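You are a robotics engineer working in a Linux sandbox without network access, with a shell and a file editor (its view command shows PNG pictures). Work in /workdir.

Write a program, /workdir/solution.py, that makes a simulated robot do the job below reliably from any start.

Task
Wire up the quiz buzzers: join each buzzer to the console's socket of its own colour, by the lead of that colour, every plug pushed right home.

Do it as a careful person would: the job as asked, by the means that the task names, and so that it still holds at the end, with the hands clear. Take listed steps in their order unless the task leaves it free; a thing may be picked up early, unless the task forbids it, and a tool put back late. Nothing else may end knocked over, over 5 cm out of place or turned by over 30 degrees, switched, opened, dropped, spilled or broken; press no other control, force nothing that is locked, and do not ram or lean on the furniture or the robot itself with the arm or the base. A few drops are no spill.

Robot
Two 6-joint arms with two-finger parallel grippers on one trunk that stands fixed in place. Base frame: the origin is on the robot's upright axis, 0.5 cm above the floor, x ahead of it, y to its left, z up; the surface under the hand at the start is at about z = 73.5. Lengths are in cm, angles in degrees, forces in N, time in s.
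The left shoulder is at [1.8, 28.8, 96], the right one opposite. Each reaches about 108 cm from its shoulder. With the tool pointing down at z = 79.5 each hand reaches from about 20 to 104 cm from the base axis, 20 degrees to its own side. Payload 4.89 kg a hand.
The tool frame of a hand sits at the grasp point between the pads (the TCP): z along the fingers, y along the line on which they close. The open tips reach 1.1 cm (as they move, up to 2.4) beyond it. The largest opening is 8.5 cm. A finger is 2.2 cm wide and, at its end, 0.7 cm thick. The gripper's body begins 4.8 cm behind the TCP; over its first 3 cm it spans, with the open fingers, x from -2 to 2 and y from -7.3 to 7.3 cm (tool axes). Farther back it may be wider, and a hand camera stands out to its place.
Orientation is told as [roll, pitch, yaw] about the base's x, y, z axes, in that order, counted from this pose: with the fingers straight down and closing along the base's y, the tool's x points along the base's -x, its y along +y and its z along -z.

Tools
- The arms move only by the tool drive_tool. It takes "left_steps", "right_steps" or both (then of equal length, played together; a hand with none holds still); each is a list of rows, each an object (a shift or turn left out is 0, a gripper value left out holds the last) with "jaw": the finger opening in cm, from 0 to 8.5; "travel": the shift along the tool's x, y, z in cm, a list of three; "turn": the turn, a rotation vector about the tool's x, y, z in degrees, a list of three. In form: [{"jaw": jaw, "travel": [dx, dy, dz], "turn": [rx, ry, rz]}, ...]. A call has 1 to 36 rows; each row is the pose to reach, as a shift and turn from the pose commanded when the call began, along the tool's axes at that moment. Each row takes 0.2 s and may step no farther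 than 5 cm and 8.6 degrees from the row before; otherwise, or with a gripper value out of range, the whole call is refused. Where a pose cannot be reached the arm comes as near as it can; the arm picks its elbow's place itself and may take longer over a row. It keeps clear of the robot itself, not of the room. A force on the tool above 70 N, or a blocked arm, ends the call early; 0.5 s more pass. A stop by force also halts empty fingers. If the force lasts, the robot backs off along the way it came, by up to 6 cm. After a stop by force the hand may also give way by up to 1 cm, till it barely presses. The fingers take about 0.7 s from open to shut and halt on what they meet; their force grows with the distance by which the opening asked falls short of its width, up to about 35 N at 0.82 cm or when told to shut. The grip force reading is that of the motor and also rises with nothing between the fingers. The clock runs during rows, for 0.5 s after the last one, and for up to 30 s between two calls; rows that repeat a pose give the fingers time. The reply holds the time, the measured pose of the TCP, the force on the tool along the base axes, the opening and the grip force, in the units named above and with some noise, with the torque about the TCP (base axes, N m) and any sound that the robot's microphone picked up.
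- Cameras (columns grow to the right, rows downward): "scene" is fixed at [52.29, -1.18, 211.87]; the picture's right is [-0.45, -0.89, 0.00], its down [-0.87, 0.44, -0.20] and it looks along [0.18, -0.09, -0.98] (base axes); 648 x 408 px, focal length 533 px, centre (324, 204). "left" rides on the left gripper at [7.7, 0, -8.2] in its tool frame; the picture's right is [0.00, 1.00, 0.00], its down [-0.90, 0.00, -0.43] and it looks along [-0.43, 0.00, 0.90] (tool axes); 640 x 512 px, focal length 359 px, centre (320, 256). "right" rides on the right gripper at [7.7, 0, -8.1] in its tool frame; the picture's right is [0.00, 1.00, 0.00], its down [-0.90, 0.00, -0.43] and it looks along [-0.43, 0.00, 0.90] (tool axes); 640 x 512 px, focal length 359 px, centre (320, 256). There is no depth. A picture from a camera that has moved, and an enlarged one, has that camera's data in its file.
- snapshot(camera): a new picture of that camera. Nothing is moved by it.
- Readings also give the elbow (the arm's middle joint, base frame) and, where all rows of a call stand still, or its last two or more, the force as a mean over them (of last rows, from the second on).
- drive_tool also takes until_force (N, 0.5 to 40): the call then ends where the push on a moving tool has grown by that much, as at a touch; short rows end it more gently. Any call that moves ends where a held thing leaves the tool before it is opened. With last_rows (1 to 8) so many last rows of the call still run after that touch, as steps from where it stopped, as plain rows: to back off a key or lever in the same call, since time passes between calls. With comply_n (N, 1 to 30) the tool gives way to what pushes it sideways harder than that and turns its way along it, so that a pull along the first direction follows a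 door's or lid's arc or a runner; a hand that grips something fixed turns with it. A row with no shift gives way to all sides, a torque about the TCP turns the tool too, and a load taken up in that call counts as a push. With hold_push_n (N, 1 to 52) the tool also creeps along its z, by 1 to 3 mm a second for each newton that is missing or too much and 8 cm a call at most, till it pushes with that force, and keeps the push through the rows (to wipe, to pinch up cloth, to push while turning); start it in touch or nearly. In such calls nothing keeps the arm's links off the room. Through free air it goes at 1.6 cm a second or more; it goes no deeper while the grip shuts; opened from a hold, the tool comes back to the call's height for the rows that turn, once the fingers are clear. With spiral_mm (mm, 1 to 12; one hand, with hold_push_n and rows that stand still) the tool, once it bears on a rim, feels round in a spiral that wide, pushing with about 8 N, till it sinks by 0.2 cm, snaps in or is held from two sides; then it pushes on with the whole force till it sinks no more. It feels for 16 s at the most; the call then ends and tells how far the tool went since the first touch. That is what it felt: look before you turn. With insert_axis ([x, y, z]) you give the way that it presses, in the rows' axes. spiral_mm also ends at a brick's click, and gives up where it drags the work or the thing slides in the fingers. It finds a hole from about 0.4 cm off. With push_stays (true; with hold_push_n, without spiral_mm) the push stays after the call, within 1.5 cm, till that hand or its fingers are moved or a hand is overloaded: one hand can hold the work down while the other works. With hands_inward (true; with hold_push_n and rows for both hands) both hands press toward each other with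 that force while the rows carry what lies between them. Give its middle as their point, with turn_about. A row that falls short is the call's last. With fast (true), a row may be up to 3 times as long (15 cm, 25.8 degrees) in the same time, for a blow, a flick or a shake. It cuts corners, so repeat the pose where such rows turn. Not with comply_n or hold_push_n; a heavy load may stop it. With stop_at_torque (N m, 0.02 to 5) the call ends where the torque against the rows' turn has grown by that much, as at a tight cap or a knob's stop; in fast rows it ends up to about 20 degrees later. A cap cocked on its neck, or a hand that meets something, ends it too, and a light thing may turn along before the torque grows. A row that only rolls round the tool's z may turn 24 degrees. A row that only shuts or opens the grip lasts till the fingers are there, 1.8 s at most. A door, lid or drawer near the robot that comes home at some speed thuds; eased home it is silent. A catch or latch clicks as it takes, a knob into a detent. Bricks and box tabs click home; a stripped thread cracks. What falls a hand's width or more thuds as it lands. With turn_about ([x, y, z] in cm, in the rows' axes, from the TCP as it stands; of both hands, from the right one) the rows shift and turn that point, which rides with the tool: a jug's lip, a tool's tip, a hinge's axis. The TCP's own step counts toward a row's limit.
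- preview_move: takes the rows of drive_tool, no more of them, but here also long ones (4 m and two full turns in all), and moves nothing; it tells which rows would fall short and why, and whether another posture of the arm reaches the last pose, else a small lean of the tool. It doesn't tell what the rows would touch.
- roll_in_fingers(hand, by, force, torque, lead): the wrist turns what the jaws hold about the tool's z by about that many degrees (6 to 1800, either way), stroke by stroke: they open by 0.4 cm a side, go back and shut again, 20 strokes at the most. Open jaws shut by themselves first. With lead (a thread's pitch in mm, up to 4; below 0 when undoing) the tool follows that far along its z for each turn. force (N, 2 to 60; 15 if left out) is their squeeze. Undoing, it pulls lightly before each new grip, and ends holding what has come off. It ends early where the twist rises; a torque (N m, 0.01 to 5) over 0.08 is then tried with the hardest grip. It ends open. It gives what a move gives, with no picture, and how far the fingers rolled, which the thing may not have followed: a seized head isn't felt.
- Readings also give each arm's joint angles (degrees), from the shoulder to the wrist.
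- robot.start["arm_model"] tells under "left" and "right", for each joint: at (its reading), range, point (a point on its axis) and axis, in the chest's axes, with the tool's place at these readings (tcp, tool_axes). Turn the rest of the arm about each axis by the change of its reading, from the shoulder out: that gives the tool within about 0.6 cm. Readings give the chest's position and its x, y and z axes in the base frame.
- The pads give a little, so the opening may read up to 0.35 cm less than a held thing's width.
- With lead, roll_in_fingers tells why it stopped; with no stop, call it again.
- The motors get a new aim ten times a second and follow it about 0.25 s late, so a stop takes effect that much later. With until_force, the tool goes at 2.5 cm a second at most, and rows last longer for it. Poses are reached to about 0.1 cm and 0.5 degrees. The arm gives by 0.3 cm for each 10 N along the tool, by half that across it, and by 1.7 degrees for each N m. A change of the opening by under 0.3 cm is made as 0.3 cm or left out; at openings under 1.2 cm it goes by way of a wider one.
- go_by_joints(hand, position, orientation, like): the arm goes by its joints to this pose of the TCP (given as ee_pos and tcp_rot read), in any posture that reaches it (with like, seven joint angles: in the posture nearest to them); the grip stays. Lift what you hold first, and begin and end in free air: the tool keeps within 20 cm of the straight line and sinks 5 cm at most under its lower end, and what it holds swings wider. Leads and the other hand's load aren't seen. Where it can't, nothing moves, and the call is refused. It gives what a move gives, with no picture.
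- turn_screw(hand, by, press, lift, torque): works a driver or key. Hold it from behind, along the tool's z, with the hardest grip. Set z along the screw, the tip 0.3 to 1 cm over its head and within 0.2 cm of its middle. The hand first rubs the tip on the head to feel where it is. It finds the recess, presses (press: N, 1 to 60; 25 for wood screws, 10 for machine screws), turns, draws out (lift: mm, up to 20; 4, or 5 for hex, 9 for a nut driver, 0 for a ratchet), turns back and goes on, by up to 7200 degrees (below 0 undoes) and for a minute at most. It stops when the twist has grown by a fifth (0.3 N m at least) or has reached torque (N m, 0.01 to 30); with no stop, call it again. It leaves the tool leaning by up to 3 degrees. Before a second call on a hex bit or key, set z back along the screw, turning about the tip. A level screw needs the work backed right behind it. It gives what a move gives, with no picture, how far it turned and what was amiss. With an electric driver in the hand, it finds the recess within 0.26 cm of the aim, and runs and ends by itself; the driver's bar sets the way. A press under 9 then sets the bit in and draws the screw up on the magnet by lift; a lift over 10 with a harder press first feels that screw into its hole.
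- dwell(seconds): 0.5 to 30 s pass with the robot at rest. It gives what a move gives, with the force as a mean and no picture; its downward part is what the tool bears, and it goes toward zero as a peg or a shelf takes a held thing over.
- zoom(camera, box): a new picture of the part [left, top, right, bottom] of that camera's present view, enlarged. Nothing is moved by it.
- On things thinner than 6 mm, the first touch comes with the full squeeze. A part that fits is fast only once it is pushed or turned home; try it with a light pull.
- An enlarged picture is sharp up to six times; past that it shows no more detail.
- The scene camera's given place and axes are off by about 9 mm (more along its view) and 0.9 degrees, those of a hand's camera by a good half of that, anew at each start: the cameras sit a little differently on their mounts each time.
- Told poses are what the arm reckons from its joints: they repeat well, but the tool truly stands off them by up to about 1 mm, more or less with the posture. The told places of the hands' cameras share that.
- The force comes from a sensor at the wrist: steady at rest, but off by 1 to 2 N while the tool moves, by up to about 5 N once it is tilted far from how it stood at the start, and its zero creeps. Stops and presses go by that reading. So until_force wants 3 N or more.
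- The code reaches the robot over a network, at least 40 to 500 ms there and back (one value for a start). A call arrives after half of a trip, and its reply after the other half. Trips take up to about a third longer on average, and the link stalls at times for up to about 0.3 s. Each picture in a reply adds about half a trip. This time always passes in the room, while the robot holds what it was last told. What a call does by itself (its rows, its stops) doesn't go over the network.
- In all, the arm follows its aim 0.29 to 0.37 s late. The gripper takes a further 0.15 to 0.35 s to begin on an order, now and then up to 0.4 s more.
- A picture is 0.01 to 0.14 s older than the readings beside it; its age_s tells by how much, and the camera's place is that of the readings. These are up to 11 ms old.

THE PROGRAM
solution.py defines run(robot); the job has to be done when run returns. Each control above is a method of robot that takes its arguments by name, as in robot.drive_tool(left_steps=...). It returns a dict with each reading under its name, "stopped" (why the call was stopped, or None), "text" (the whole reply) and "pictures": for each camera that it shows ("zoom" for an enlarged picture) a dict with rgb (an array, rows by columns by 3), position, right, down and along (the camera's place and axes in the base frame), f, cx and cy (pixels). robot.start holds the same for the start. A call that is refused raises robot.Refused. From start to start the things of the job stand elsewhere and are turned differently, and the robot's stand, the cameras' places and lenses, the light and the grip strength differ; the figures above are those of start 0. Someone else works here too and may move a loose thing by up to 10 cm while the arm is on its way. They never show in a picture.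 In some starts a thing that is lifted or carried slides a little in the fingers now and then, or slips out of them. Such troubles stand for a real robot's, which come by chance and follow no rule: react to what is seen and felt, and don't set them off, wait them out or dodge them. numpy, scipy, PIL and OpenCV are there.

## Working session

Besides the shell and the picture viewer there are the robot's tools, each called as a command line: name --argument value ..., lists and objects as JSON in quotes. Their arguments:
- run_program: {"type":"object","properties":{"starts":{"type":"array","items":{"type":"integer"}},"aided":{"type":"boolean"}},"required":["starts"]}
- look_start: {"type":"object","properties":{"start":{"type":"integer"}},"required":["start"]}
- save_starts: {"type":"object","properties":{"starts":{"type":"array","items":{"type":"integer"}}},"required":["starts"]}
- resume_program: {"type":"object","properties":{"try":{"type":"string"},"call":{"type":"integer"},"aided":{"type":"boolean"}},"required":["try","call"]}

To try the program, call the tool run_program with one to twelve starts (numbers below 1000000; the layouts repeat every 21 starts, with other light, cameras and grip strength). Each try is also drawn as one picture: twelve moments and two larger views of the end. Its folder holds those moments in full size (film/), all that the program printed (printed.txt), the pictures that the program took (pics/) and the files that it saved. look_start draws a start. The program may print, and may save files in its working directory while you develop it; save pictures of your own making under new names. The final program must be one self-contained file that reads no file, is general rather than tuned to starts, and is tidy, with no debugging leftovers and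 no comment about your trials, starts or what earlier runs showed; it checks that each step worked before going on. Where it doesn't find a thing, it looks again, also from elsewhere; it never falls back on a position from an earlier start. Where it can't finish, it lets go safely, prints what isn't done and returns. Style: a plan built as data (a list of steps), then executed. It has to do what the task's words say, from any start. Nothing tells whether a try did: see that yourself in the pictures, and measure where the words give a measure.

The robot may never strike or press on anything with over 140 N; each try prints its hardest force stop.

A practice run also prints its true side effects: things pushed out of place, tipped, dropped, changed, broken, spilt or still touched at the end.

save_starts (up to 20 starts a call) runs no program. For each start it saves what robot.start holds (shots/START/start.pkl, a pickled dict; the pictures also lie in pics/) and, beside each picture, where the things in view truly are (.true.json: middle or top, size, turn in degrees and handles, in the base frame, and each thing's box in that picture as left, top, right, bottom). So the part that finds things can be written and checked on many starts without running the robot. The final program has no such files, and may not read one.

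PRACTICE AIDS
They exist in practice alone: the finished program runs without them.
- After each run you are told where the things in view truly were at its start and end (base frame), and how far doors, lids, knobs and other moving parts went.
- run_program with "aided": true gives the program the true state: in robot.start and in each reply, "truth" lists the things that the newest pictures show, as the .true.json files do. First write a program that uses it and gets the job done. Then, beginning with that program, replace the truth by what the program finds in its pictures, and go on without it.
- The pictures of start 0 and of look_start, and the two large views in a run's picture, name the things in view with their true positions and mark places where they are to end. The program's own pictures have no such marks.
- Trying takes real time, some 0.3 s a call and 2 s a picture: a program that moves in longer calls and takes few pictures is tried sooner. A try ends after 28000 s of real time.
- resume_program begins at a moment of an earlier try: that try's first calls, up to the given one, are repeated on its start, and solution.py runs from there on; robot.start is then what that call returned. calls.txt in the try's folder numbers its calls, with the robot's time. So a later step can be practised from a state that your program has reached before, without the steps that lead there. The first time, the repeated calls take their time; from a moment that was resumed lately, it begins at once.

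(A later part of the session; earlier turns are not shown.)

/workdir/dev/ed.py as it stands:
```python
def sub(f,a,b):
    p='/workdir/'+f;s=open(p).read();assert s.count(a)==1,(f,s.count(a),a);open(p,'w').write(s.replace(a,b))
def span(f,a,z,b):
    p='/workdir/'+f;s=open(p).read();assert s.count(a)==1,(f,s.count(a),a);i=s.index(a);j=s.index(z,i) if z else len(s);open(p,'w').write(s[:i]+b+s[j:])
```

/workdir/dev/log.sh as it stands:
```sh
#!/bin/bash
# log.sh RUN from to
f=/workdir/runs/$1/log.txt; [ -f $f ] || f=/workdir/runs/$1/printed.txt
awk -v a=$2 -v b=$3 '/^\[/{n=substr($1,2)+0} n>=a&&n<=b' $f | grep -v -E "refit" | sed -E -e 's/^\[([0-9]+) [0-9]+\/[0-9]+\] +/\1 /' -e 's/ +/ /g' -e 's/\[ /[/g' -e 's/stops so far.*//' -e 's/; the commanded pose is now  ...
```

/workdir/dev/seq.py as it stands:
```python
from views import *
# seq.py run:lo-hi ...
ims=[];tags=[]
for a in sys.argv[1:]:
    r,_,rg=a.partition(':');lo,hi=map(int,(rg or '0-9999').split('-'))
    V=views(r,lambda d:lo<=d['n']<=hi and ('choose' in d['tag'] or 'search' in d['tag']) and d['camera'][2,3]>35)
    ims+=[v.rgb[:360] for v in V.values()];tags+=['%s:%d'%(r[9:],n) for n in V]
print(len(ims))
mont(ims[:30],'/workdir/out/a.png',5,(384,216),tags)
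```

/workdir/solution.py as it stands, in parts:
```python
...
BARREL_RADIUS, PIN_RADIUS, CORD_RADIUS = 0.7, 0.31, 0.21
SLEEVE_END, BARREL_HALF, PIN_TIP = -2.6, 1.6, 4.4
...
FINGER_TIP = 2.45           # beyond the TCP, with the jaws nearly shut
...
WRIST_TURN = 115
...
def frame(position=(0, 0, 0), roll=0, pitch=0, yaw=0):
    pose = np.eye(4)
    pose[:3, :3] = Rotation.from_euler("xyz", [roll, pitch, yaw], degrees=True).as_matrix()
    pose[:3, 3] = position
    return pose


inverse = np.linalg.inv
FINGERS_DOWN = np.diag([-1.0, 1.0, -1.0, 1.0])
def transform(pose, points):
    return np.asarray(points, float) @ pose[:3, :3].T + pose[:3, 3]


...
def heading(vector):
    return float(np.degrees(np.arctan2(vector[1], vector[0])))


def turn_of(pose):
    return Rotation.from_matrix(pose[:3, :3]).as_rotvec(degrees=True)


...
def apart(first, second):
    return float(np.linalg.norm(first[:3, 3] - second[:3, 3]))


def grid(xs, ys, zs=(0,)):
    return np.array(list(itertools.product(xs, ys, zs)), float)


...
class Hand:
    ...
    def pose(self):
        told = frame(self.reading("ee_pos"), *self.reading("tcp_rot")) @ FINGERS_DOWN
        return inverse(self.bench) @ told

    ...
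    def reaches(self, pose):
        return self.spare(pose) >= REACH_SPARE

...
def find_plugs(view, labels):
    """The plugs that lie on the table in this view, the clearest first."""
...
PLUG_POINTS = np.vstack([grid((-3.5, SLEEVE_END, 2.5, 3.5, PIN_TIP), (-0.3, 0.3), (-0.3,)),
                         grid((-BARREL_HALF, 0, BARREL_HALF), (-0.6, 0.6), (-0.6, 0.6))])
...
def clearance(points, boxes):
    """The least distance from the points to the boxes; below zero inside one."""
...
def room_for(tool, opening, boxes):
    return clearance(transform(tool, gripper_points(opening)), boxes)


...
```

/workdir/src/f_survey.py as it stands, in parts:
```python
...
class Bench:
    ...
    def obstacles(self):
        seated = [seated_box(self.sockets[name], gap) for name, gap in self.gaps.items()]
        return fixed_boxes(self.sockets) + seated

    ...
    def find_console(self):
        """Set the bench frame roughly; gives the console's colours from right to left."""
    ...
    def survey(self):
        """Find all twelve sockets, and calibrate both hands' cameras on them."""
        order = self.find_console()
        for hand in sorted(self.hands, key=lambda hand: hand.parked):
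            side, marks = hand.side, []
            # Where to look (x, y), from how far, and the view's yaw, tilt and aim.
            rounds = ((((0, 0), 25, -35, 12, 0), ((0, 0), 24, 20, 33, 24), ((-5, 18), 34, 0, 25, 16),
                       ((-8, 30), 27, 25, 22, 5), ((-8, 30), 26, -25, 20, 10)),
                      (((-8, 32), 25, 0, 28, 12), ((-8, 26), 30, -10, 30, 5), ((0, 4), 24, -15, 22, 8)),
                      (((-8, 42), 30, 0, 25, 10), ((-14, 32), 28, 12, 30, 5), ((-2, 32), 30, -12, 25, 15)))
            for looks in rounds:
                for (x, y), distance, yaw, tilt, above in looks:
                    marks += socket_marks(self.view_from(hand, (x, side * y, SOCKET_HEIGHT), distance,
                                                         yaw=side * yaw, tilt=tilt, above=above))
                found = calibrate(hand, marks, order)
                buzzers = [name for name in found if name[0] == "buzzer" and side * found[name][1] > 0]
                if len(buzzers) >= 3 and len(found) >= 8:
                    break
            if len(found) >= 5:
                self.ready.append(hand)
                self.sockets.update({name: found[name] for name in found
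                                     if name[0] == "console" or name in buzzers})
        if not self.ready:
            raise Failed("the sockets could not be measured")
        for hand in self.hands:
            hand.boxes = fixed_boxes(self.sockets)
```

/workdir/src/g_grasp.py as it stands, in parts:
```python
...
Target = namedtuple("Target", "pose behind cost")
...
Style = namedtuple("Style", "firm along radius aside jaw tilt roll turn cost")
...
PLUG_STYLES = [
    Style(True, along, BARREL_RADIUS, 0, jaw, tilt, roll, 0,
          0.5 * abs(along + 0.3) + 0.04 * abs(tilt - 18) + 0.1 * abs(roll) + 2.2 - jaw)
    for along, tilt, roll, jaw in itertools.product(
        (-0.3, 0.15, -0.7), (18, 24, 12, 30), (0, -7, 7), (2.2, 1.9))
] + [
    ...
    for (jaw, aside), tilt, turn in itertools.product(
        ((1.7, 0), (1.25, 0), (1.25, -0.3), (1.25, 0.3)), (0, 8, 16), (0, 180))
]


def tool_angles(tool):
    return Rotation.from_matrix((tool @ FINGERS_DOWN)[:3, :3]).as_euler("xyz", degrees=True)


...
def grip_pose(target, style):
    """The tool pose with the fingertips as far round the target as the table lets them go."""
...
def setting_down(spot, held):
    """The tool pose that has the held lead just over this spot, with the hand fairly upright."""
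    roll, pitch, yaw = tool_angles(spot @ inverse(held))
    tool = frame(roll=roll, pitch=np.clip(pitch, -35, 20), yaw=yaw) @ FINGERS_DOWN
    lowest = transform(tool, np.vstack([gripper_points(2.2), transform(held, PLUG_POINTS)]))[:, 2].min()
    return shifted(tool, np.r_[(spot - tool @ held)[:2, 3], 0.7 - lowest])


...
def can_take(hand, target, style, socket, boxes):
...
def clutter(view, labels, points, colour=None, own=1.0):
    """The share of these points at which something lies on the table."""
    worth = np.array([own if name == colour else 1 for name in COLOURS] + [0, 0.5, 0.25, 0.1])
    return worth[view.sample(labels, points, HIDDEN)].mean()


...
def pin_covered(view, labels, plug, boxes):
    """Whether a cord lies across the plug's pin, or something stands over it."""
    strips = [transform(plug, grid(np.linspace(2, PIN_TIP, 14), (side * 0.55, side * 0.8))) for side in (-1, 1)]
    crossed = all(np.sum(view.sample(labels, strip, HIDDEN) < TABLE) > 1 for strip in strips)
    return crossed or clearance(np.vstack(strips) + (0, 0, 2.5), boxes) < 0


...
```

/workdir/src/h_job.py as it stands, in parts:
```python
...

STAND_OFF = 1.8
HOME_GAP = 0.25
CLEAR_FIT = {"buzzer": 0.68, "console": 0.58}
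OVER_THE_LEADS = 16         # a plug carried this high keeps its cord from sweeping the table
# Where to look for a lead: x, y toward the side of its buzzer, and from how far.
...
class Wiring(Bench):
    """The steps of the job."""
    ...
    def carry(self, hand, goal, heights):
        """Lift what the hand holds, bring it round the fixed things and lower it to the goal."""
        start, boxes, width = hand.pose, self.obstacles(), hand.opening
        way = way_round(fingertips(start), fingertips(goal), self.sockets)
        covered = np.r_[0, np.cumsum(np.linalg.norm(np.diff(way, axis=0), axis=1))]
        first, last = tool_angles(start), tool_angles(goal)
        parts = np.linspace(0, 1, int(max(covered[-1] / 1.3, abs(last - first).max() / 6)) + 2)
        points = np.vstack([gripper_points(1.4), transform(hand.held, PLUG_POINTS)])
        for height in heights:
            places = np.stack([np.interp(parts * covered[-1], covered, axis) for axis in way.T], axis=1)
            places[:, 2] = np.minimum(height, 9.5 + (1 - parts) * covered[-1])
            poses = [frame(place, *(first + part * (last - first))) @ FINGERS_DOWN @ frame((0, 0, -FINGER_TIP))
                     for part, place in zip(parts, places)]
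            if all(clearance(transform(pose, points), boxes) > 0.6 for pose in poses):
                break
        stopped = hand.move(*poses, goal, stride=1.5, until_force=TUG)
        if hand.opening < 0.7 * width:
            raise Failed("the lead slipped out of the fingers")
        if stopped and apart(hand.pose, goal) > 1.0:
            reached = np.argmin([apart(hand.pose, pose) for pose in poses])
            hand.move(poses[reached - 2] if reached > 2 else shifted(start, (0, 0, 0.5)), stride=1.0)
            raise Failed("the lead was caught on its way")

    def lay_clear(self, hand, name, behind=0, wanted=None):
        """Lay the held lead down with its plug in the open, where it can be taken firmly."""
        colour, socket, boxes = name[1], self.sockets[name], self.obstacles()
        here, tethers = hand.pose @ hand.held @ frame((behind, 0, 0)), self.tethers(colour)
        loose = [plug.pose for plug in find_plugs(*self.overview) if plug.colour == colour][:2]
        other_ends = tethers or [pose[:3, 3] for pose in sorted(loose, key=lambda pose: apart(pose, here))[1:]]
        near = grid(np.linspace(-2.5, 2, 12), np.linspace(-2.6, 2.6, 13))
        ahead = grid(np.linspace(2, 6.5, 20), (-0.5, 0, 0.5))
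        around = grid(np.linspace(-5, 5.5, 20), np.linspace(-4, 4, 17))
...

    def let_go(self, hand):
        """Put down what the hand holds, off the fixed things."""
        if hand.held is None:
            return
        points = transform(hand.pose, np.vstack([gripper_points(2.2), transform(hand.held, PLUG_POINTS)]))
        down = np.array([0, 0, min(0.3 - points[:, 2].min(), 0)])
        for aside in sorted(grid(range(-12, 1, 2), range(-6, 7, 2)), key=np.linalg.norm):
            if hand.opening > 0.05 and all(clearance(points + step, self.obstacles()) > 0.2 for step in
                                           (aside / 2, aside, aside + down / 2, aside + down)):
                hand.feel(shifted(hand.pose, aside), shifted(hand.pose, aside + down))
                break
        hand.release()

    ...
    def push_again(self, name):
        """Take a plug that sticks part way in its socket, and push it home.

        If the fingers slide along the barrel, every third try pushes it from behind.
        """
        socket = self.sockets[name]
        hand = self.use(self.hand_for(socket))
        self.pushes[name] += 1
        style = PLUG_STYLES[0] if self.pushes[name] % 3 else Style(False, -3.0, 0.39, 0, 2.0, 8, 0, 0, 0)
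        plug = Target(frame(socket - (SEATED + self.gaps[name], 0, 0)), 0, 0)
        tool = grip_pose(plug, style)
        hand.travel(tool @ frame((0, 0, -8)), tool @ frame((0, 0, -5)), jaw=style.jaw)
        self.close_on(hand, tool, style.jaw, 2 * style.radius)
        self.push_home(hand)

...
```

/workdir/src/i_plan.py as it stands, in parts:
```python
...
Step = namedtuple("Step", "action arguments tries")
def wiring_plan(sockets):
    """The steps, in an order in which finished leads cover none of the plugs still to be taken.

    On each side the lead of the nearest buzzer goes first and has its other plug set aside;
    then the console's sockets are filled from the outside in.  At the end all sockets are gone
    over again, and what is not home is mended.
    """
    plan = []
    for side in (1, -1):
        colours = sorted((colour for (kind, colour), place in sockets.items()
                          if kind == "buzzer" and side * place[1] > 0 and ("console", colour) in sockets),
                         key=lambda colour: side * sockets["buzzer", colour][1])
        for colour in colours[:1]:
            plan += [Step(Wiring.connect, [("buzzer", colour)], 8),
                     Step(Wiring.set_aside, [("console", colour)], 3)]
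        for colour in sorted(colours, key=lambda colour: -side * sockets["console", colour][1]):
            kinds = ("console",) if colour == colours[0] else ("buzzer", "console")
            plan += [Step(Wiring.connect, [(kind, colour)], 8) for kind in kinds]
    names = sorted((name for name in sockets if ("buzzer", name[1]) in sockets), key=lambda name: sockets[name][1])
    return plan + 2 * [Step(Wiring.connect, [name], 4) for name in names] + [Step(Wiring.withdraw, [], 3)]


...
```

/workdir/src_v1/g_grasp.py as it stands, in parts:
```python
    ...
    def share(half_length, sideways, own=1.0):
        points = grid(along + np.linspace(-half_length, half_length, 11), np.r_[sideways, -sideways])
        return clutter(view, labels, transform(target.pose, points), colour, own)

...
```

View /workdir/out/a.png

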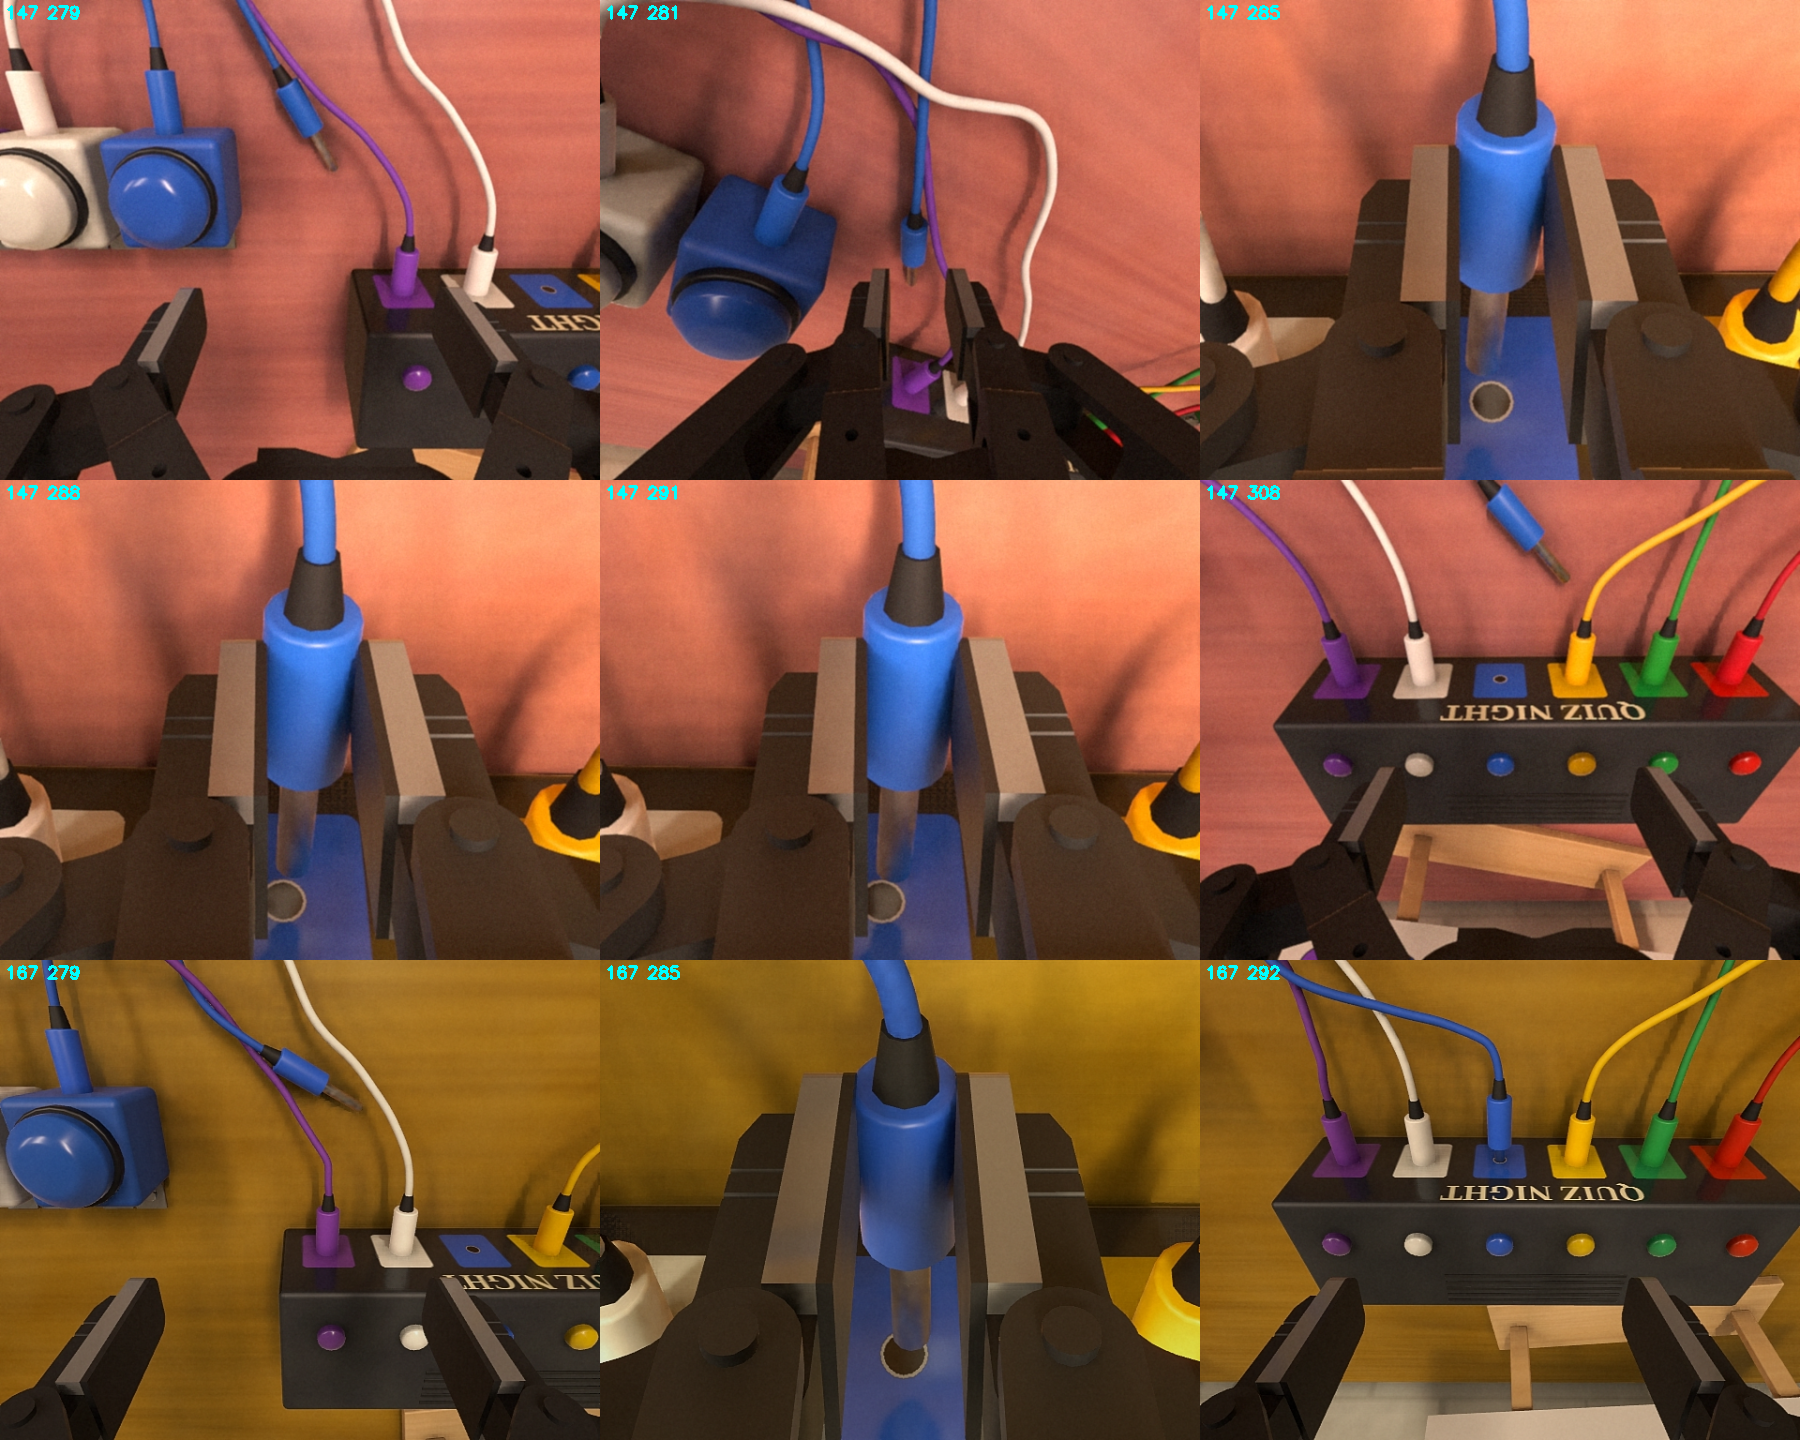

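```bash
cd /workdir/runs && for f in 01[1-5]_start*/log.txt; do grep -H -B1 "hold_" $f | sed -E 's/.log.txt//; s/ +/ /g' | cut -c1-150; done | grep -v "^--" | head -70; for r in 149:112:121 160:143:153 163:149:159; do IFS=: read a b c <<< $r; sh ../dev/log.sh 015_start$a $b $c 150 | grep -v look; echo; done
```

```text
011_start1-[155 417/647] l 1 [-3.43 2.41 4.93] [ -0.3 -17.9 0.5] F [-0.5 0.3 -0.7] w 1.43 
011_start1:[156 420/656] l 12 {'hold_': 52} [-1.55 2.38 4.94] [ 0.2 -15.2 -0.1] F [-53.1 7. 6. ] w 1.41 heard: snap
012_start114-[119 317/460] r 1 [-2.49 7.19 5. ] [ 0.1 -18.4 0. ] F [-0.2 -0.5 -0.5] w 1.4 
012_start114:[120 320/465] r 12 {'hold_': 52} [-1.69 7.23 5. ] [ -0.7 -15.8 0.1] F [-50.8 -11.8 6.2] w 1.4 heard: snap
012_start114-[243 690/1080] r 1 [ -2.64 -11.99 5. ] [ -0.3 -18.2 -0.1] F [-0.5 0.3 -0.9] w 1.43 
012_start114:[244 693/1085] r 12 {'hold_': 52} [ -1.68 -11.96 5.01] [ -0.5 -15.4 0. ] F [-54.1 -4.8 6.8] w 1.43 heard: snap
012_start118-[150 459/685] r 1 [-2.56 2.43 4.98] [ -0.1 -18. 0. ] F [0.7 1.1 0.6] w 1.41 
012_start118:[151 463/691] r 12 {'hold_': 52} [-1.66 2.45 5.01] [ -0.5 -15.7 0. ] F [-50.9 -8.6 7.1] w 1.41 heard: snap
012_start120-[162 512/806] r 1 [-3.89 2.38 4.93] [ -0.3 -17.8 -0. ] F [-0.5 -0.8 -0.4] w 1.39 
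012_start120:[163 515/815] r 12 {'hold_': 52} [-1.61 2.37 4.91] [ -0.8 -15.5 0.1] F [-51. -8.7 6. ] w 1.45 heard: snap
012_start122-[158 408/662] l 1 [-3.31 2.38 5.02] [ 0.2 -18. -0.4] F [ 1.2 -2. 1.2] w 1.4 
012_start122:[159 411/671] l 12 {'hold_': 52} [-1.63 2.32 5.02] [ 0.6 -15.6 -0.2] F [-52. 5.8 9.3] w 1.4 heard: snap
014_start126-[301 844/1425] r 1 [ -3.96 -12.03 4.99] [ -0. -17.9 0.1] F [-0.1 2. 1.1] w 1.44 
014_start126:[302 847/1434] r 12 {'hold_': 52} [ -1.66 -11.94 4.89] [ -0.3 -15.6 0.1] F [-46.9 -2.3 6.6] w 1.44 heard: snap
014_start129-[365 1155/1922] r 1 [-2.68 -2.36 5.07] [ -0.3 -18.1 -0.2] F [-1.3 0.2 -0.4] w 1.43 
014_start129:[366 1159/1930] r 12 {'hold_': 52} [-1.65 -2.35 4.97] [ -0.4 -15.7 -0.1] F [-50.9 -8.6 6.5] w 1.43 heard: snap
014_start131-[192 513/879] l 1 [-2.78 2.37 4.97] [ 0.1 -17.9 -0.1] F [0.6 1.6 0.3] w 1.4 
014_start131:[193 516/885] l 12 {'hold_': 52} [-1.67 2.34 4.97] [ 0.4 -15.8 -0.1] F [-52.5 13.6 7.1] w 1.4 heard: snap
014_start133-[172 488/695] r 1 [-2.49 7.17 4.93] [ 0.4 -18.1 -0.1] F [-0. -0.8 0.7] w 1.41 
014_start133:[173 491/701] r 12 {'hold_': 52} [-1.69 7.21 4.99] [ -0.2 -15.6 0.1] F [-51. -9.7 7.4] w 1.44 heard: snap
015_start149-[124 332/596] l 1 [-2.48 7.18 4.93] [ 0.4 -18. -0.3] F [-1. -0.3 0.9] w 1.4 
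015_start149:[125 336/602] l 12 {'hold_': 52} [-1.7 7.17 4.92] [ 0.5 -15.8 -0.2] F [-51.6 3. 7.9] w 1.4 heard: snap
015_start160-[156 495/797] r 1 [-2.97 2.44 4.92] [ -0.2 -17.9 0.1] F [0.5 0.3 1.1] w 1.45 
015_start160:[157 498/805] r 12 {'hold_': 52} [-1.62 2.46 4.97] [ -0.7 -15.6 0.2] F [-52.2 -10.1 8.5] w 1.4 heard: snap
015_start163-[162 482/788] r 1 [-2.45 2.36 4.93] [ -0.1 -18.2 0. ] F [ 0.3 -0.1 0.4] w 1.44 
015_start163:[163 485/794] r 12 {'hold_': 52} [-1.65 2.37 5. ] [ -0.5 -15.7 0.1] F [-54.5 -7.9 8.5] w 1.41 heard: snap
015_start167-[297 944/1568] r 1 [-3.32 -2.48 5.05] [ -0. -18. 0.1] F [-0.2 -2.5 -1.6] w 1.44 
015_start167:[298 948/1576] r 12 {'hold_': 52} [-1.63 -2.44 4.97] [ -0.5 -15.5 0.1] F [-51.7 -11.7 4.6] w 1.44 
015_start167-[308 970/1597] r 1 [-3.06 -2.43 4.96] [ -0.3 -18.3 0.2] F [-0.5 -1.8 -1.3] w 1.39 
015_start167:[309 973/1605] r 12 {'hold_': 52} [-1.61 -2.41 4.99] [ -0.6 -15.6 0.1] F [-52.6 -11.8 6.6] w 1.44 heard: snap
112 l 1 [-22.2 19.99 2.71] [0.1 -17.7 -70.1] F [-0.9 -1.3 0.6] w 1.4 
113 l 24 {until: 7} [-7.09 7.24 5.17] [0.1 -18. 0.2] F [-0.9 -0.1 0.5] w 1.4 
114 best_fit [0.02 0.02 -0.04 -2.07 -0.18] 0.68
114 aim (console, green) [0. 0.01 -0.01] [-6.12 7.28 3.21 -1.99 0.01] bite 2.10
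115 l 16 {until: 7} [-4.06 7.17 5.13] [-0.3 -15.8 0.3] F [1.5 -0.5 -0.6] w 1.4 stopped in row 16 : FORCE
116 l 24 {until: 40} [-1.87 7.16 5.07] [0.1 -14.4 0.2] F [-25.2 1.9 4.1] w 1.4 
117 l 2 [-1.88 7.17 5.06] [0. -14.9 0.2] F [-11.6 0.1 1.2] w 1.4 
118 l 1 [-1.89 7.18 5.06] [0. -14.9 0.2] F [-1.4 -0.3 0.6] w 2.21 
119 l 2 {until: 7} [-3.67 7.21 12.49] [-0.1 -16.1 0.3] F [-1. -0.5 -0.2] w 2.21 
120 l 1 {until: 7} [-2.22 7.24 14.64] [-0.1 -15.2 0.3] F [-1.6 -0.3 0.3] w 8.53 
121 plug_gap green [0. 7.2 3.2] 0.2320055280233091
121 !!! connect console green - the plug is not home
121 === connect (console, green)

143 r 16 {until: 7} [-6.68 2.41 5.21] [0.1 -17.9 0.1] F [0.3 0.9 0.2] w 1.45 
144 best_fit [0.02 0.01 -0.18 -4.47 0.67] 0.80
144 aim (console, yellow) [0. 0. 0.03] [-6.19 2.43 2.98 -4.29 0.75] bite 1.25
145 r 17 {until: 7} [-3.41 2.44 5.38] [-0.3 -13.7 -0.4] F [0.8 0.8 -0.4] w 1.45 stopped in row 17 : FORCE
146 r 23 {until: 40} [-1.5 2.43 5.38] [-0.6 -12. -0.1] F [-32.3 -4.2 3.4] w 1.4 
147 r 2 [-1.52 2.42 5.36] [-0.5 -12.4 -0.1] F [-14. -0.6 1.5] w 1.4 
148 r 1 [-1.52 2.42 5.37] [-0.5 -12.4 -0. ] F [0. -0.1 0.7] w 2.21 
149 r 2 {until: 7} [-2.72 2.47 12.56] [-0.3 -13.6 -0.7] F [0.6 -0.1 0.5] w 2.21 
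150 r 1 {until: 7} [-1.92 2.99 14.76] [0.1 -15.2 0.2] F [-0. 0.5 0. ] w 8.51 
151 plug_gap yellow [0. 2.4 3.2] 0.7730735628627703
152 r 4 {until: 7} [-4.3 2.38 13.59] [-0.1 -17.8 24.9] F [1. 0.7 0. ] w 8.51 
153 plug_gap yellow [0. 2.4 3.2] 0.7273310962500954
153 !!! connect console yellow - the plug is not home
153 === connect (console, yellow)

149 r 13 {until: 4} [-15. 9.16 2.69] [0. -13.4 -49.9] F [-0. 0.4 0.6] w 2.15 
150 r 1 [-14.97 9.18 2.74] [0.1 -13.4 -50. ] F [1.8 -0.4 2.1] w 1.44 
151 r 17 {until: 7} [-7.48 2.41 4.92] [0. -17.9 0.2] F [0.4 0.1 0.7] w 1.44 
152 best_fit [-0.19 0.02 0.05 -2.31 0.09] 0.75
152 aim (console, yellow) [0. -0.02 0.02] [-6.46 2.43 3.16 -2.11 0.33] bite 2.25
153 r 17 {until: 7} [-4.31 2.35 5.01] [0.2 -15.6 -0.4] F [1.1 1. 0.3] w 1.41 stopped in row 17 : FORCE
154 r 26 {until: 40} [-1.86 2.37 4.98] [0.1 -14.4 -0.3] F [-22.4 -2.1 4.3] w 1.41 
155 r 2 [-1.81 2.36 4.97] [0.2 -14.8 -0.3] F [-9.8 0.1 3. ] w 1.41 
156 r 1 [-1.82 2.36 4.97] [0.1 -14.8 -0.3] F [0.1 -0.6 0.4] w 2.26 
157 r 2 {until: 7} [-3.62 2.38 12.48] [-0. -15.9 -0.3] F [0.3 -0.1 0. ] w 2.26 
158 r 1 {until: 7} [-2.69 1.82 14.33] [-0.2 -15.1 -0.2] F [-0.1 -0.2 0. ] w 8.47 
159 plug_gap yellow [0. 2.4 3.2] 0.2247052867437338
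159 !!! connect console yellow - the plug is not home
159 === connect (console, yellow)
```

```bash
cd /workdir/dev && sh log.sh 015_start152 160 380 150 | grep -E "===|!!!|best_grasp|heard" | cut -c1-150 | head -60; python3 seq.py 015_start152:150-400
```

```text
160 best_grasp (buzzer, blue) right [-15.55 -27.15 0.7 0. -52.27] behind 0.0 tc 0.0 (True, -0.3, 0.7, 0, 2.2, 18, 0, 0) cost -0.1
171 r 23 {until: 40} [-11.7 -25.61 5.23] [-0.3 -16.6 0.1] F [-21.6 -2.5 0.4] w 1.44 heard: snap
176 === aside (console, blue)
178 best_grasp (console, blue) right [-5.38 -17.27 0.7 0. -5.32] behind 0.0 tc 0.7 (True, -0.3, 0.7, 0, 2.2, 18, 0, 0) cost 0.7
180 best_grasp (console, blue) right [-5.43 -17.32 0.7 0. -5.02] behind 0.0 tc 0.0 (True, -0.3, 0.7, 0, 2.2, 18, 0, 0) cost -0.0
187 === connect (buzzer, purple)
190 best_grasp (buzzer, purple) right [-11.54 -14.59 0.7 -0. 30.41] behind 0.0 tc 0.0 (True, -0.3, 0.7, 0, 2.2, 18, 0, 0) cost -0.2
192 best_grasp (buzzer, purple) right [-11.53 -14.56 0.7 -0. 31.16] behind 0.0 tc 0.0 (True, -0.3, 0.7, 0, 2.2, 18, 0, 0) cost -0.2
204 r 22 {until: 40} [-11.86 -39.22 5.31] [-0.3 -16. -0.3] F [-25.2 -0.7 0.5] w 1.4 heard: snap
209 === connect (console, purple)
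211 best_grasp (console, purple) right [-15.43 -15.66 0.7 -0. 57. ] behind 0.0 tc 0.0 (True, -0.3, 0.7, 0, 2.2, 18, 0, 0) cost -0.0
213 best_grasp (console, purple) right [-15.41 -15.68 0.7 -0. 57.32] behind 0.0 tc 0.0 (True, -0.3, 0.7, 0, 2.2, 18, 0, 0) cost -0.0
221 r 23 {until: 40} [-2.17 -12.03 5.19] [-0. -16.8 -0.3] F [-31.4 -3.6 4.7] w 1.44 heard: snap
226 === connect (buzzer, white)
228 best_grasp (buzzer, white) right [-12.17 -5.17 0.7 0. -8.28] behind 0.0 tc 0.0 (True, -0.3, 0.7, 0, 2.2, 18, 0, 0) cost -0.1
230 best_grasp (buzzer, white) right [-12.18 -5.19 0.7 0. -9.41] behind 0.0 tc 0.0 (True, -0.3, 0.7, 0, 2.2, 18, 0, 0) cost -0.1
242 r 22 {until: 40} [-11.83 -32.42 5.1 ] [-0.2 -15.7 -0.3] F [-25.6 -0. 1.3] w 1.44 heard: snap
247 === connect (console, white)
249 best_grasp (console, white) right [-17.46 -12.66 0.7 -0. 51.21] behind 0.0 tc 0.0 (True, -0.3, 0.7, 0, 2.2, 18, 0, 0) cost -0.0
251 best_grasp (console, white) right [-17.49 -12.66 0.7 -0. 51.58] behind 0.0 tc 0.0 (True, -0.3, 0.7, 0, 2.2, 18, 0, 0) cost -0.0
259 r 22 {until: 40} [-1.7 -7.2 5.2] [-0.5 -15.3 -0.2] F [-21.6 -2.9 -0.5] w 1.44 heard: snap
264 === connect (console, blue)
266 best_grasp (console, blue) right [-21.66 -20.31 0.21 0. -43.95] behind 13.6 tc 2.7 (False, 0, 0.21, 0, 1.7, 0, 0, 0) cost 7.3
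268 best_grasp (console, blue) right [-21.72 -20.12 0.21 0. -40.76] behind 13.6 tc 2.7 (False, 0, 0.21, 0, 1.7, 0, 0, 0) cost 7.2
277 best_grasp (console, blue) right [-16.38 -23.34 0.7 -0. 77.59] behind 0.0 tc 0.1 (True, -0.7, 0.7, 0, 2.2, 12, -7, 0) cost 6.8
279 best_grasp (console, blue) right [-16.55 -23.16 0.7 -0. 74. ] behind 0.0 tc 0.0 (True, -0.3, 0.7, 0, 2.2, 18, 0, 0) cost 5.7
284 !!! connect console blue - the fingers did not close on the lead
284 === connect (console, blue)
287 best_grasp (console, blue) right [-20.15 -30.14 0.21 -0. 2.01] behind 8.6 tc 1.7 (False, 0, 0.21, -0.3, 1.25, 0, 0, 0) cost 7.6
289 best_grasp (console, blue) right [-19.79 -27.64 0.21 -0. 32.11] behind 6.6 tc 1.3 (False, 0, 0.21, 0.3, 1.25, 0, 0, 0) cost 8.4
297 !!! connect console blue - the lead was caught on its way
299 === connect (console, blue)
302 best_grasp (console, blue) right [-15.62 -22.54 0.7 -0. 71.22] behind 0.0 tc 0.0 (True, 0.15, 0.7, 0, 1.9, 12, -7, 0) cost 5.5
304 best_grasp (console, blue) right [-15.79 -22.46 0.7 -0. 67.85] behind 0.0 tc 0.0 (True, 0.15, 0.7, 0, 2.2, 12, -7, 0) cost 4.6
311 !!! connect console blue - the lead was caught on its way
313 === connect (console, blue)
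316 best_grasp (console, blue) right [-26.44 -28.16 0.21 0. -2.83] behind 15.6 tc 3.1 (False, 0, 0.21, 0, 1.7, 0, 0, 0) cost 7.7
318 best_grasp (console, blue) right [-26.62 -28.02 0.21 -0. 1.94] behind 16.6 tc 3.3 (False, 0, 0.21, 0, 1.7, 0, 0, 0) cost 8.0
327 best_grasp (console, blue) None
329 best_grasp (console, blue) None
331 best_grasp (console, blue) right [-25.46 -36.48 0.21 -0. -148. ] behind 19.6 tc 8.0 (False, 0, 0.21, 0.3, 1.25, 0, 0, 180) cost 13.7
333 best_grasp (console, blue) right [-25.12 -36.29 0.21 -0. -144. ] behind 18.6 tc 7.9 (False, 0, 0.21, 0.3, 1.25, 0, 0, 180) cost 13.5
342 best_grasp (console, blue) right [-28.34 -31.65 0.21 -0. 132. ] behind 19.6 tc 8.0 (False, 0, 0.21, 0.3, 1.25, 0, 0, 180) cost 13.5
344 best_grasp (console, blue) None
346 best_grasp (console, blue) right [-28.01 -31.84 0.21 -0. 146. ] behind 19.6 tc 8.0 (False, 0, 0.21, 0, 1.25, 0, 0, 180) cost 14.1
348 best_grasp (console, blue) right [-27.57 -32.01 0.21 -0. 150. ] behind 18.6 tc 7.9 (False, 0, 0.21, 0.3, 1.25, 0, 0, 180) cost 13.2
354 !!! connect console blue - the plug does not come to lie in the open
354 === connect (console, blue)
357 best_grasp (console, blue) right [-21.5 -28.1 0.21 0. -16.31] behind 9.6 tc 1.9 (False, 0, 0.21, 0, 1.7, 0, 0, 0) cost 6.5
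359 best_grasp (console, blue) right [-21.51 -27.41 0.21 0. -27.43] behind 9.6 tc 1.9 (False, 0, 0.21, 0, 1.7, 0, 0, 0) cost 6.6
368 best_grasp (console, blue) right [-19.03 -35.11 0.7 -0. 4.76] behind 0.0 tc 0.3 (True, -0.3, 0.7, 0, 2.2, 18, 0, 0) cost 0.6
370 best_grasp (console, blue) right [-19.17 -34.59 0.7 -0. 12.3 ] behind 0.0 tc 0.0 (True, -0.3, 0.7, 0, 2.2, 18, 0, 0) cost 0.0
378 r 22 {until: 40} [-1.78 -2.42 4.93] [-0.2 -17.2 -0.2] F [-32.6 -5.3 4.3] w 1.44 heard: snap
15
```

View /workdir/out/a.png

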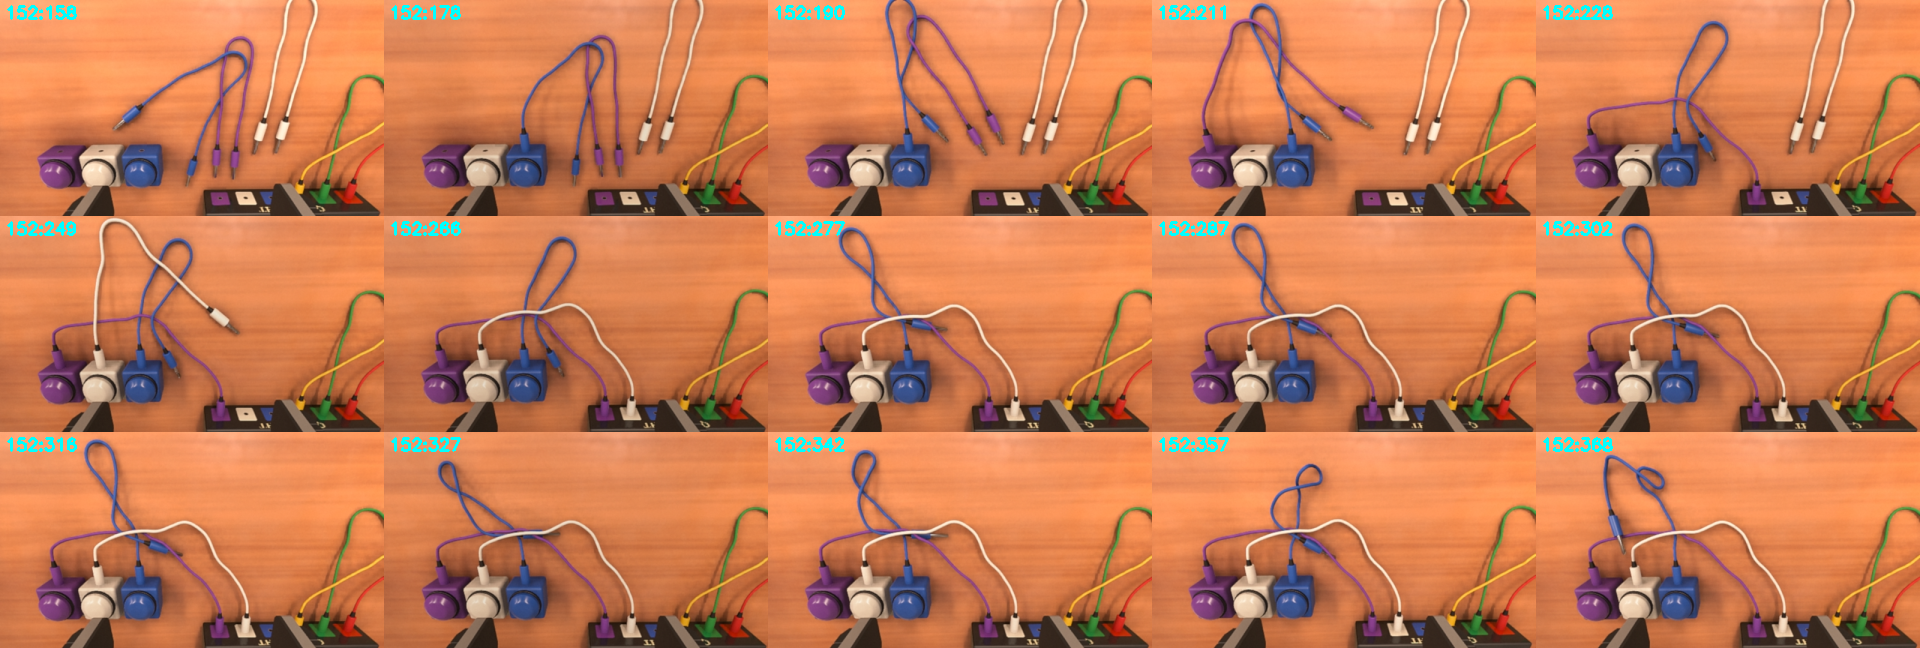

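```bash
cd /workdir/dev && python3 - <<'E'
from ed import *
sub('src/g_grasp.py','''    strips = [transform(plug, grid(np.linspace(2, PIN_TIP, 14), (side * 0.55, side * 0.8))) for side in (-1, 1)]
''','''    strips = [transform(plug, grid(np.linspace(2, PIN_TIP, 14), (side * 0.55, side * 0.8)))
              for side in (-1, 1)]
''')
sub('src/g_grasp.py','''(0, 8, 16), (0, 180))
]
''','''(0, 8, 16), (0, 180))
]
BY_THE_BARREL = PLUG_STYLES[0]
FROM_BEHIND = BY_THE_BARREL._replace(along=-3.0, radius=0.39, jaw=2.0, tilt=8)
''')
sub('src/h_job.py','''PLUG_STYLES[0] if self.pushes[name] % 3 else Style(False, -3.0, 0.39, 0, 2.0, 8, 0, 0, 0)''','''BY_THE_BARREL if self.pushes[name] % 3 else FROM_BEHIND''')
sub('src/h_job.py','''            poses = [frame(place, *(first + part * (last - first))) @ FINGERS_DOWN @ frame((0, 0, -FINGER_TIP))
                     for part, place in zip(parts, places)]
''','''            poses = [frame(place, *(first + part * (last - first))) @ from_tips
                     for part, place in zip(parts, places)]
''')
sub('src/h_job.py','''        for height in heights:
''','''        from_tips = FINGERS_DOWN @ frame((0, 0, -FINGER_TIP))
        for height in heights:
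''')
span('src/h_job.py','''    def lay_clear(self''','''    def let_go(self''','''    def open_spots(self, colour, here, behind, wanted):
        """Where the plug that is now here might be laid, the best places first."""
        tethers = self.tethers(colour)
        loose = [plug.pose for plug in find_plugs(*self.overview) if plug.colour == colour][:2]
        loose.sort(key=lambda pose: apart(pose, here))
        other_ends = [tether[1] for tether in tethers] or [pose[1, 3] for pose in loose[1:]]
        # Beside the barrel, round the pin and farther out: what clutter costs, and the lead's own share.
        zones = ((grid(np.linspace(-2.5, 2, 12), np.linspace(-2.6, 2.6, 13)), 30, 0.4),
                 (grid(np.linspace(2, 6.5, 20), (-0.5, 0, 0.5)), 30, 0),
                 (grid(np.linspace(-5, 5.5, 20), np.linspace(-4, 4, 17)), 15, 0.2))

        def cost(spot):
            x, y, _ = place = spot[:3, 3]
            crowded = sum(weight * clutter(*self.overview, transform(spot, zone), colour,
                                           own * (wanted is None)) for zone, weight, own in zones)
            taut = sum(max(0, np.linalg.norm(place - tether) - 24) for tether in tethers)
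            crossed = sum(max(0, 3 - np.sign(here[1, 3] - end) * (y - end)) for end in other_ends)
            if wanted is None:
                away = (0.08 * apart(spot, here) + max(0, 4 - apart(spot, here))
                        + 0.01 * abs(heading(spot[:3, 0])) + 0.2 * bool(behind) * max(0, x + 5 - here[0, 3]))
            else:
                away = 0.5 * apart(spot, wanted) + 0.03 * abs(turn_of(inverse(wanted) @ spot)[2])
            return crowded + taut + crossed + away

        places = grid(range(-24, -7, 2), range(-36, 37, 2), (BARREL_RADIUS + 0.1,))
        return sorted((frame(place, yaw=yaw) for yaw in (0, -35, 35, -70, 70) for place in places), key=cost)

    def lay_clear(self, hand, name, behind=0, wanted=None):
        """Lay the held lead down with its plug in the open, where it can be taken firmly."""
        socket, boxes = self.sockets[name], self.obstacles()
        for spot in self.open_spots(name[1], hand.pose @ hand.held @ frame((behind, 0, 0)), behind, wanted):
            tool = setting_down(spot @ frame((-min(behind, spot[0, 3] + 25), 0, 0)), hand.held)
            target = Target(spot, 0, 0)
            if (abs(tool_angles(tool)[2]) < WRIST_TURN and hand.reaches(tool)
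                    and room_for(tool, 2.2, boxes) > 1
                    and room_for(grip_pose(target, BY_THE_BARREL), 2.2, boxes) > 2
                    and clearance(transform(spot, PLUG_POINTS), boxes) > 1
                    and any(can_take(other, target, BY_THE_BARREL._replace(tilt=24), socket, boxes)
                            for other in self.ready)):
                self.carry(hand, tool, (3, 6, 9.5))
                break
        self.let_go(hand)

''')
sub('src/i_plan.py','''    names = sorted((name for name in sockets if ("buzzer", name[1]) in sockets), key=lambda name: sockets[name][1])
    return plan + 2 * [Step(Wiring.connect, [name], 4) for name in names] + [Step(Wiring.withdraw, [], 3)]
''','''    review = [Step(Wiring.connect, [name], 4) for name in sorted(sockets, key=lambda name: sockets[name][1])
              if ("buzzer", name[1]) in sockets]
    return plan + 2 * review + [Step(Wiring.withdraw, [], 3)]
''')
sub('src/f_survey.py','''        order = self.find_console()
''','''        self.ready, self.sockets = [], {}
        order = self.find_console()
''')
sub('src/h_job.py','''STAND_OFF = 1.8
HOME_GAP = 0.25
CLEAR_FIT = {"buzzer": 0.68, "console": 0.58}
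''','''STAND_OFF = 1.8             # from the tip of the pin to the socket, while the hand takes aim
HOME_GAP = 0.25             # a plug that is home seems no farther out than this
CLEAR_FIT = {"buzzer": 0.68, "console": 0.58}
''')
E
cd /workdir; awk 'length>110{print FILENAME": "FNR": "length}' src/*.py; cat src/*.py > solution.py; python3 -m pyflakes solution.py; python3 -c "import solution" ; grep -n -i -E "start [0-9]|trial|debug|open\(|pickle|truth" solution.py; wc solution.py; tail -c 300 solution.py; rm -rf __pycache__; cp solution.py /workdir/dev/final_v1.py
```

```text
 1448  8460 69068 solution.py
(Wiring.survey, [], 3)])
    execute(job, wiring_plan(job.sockets))
    undone = [f"{colour} {kind} plug" for colour in COLOURS for kind in ("buzzer", "console")
              if not job.is_home((kind, colour))]
    print("Not home: " + ", ".join(undone) if undone else "All twelve plugs are home.")
python3.13: No module named pyflakes
```

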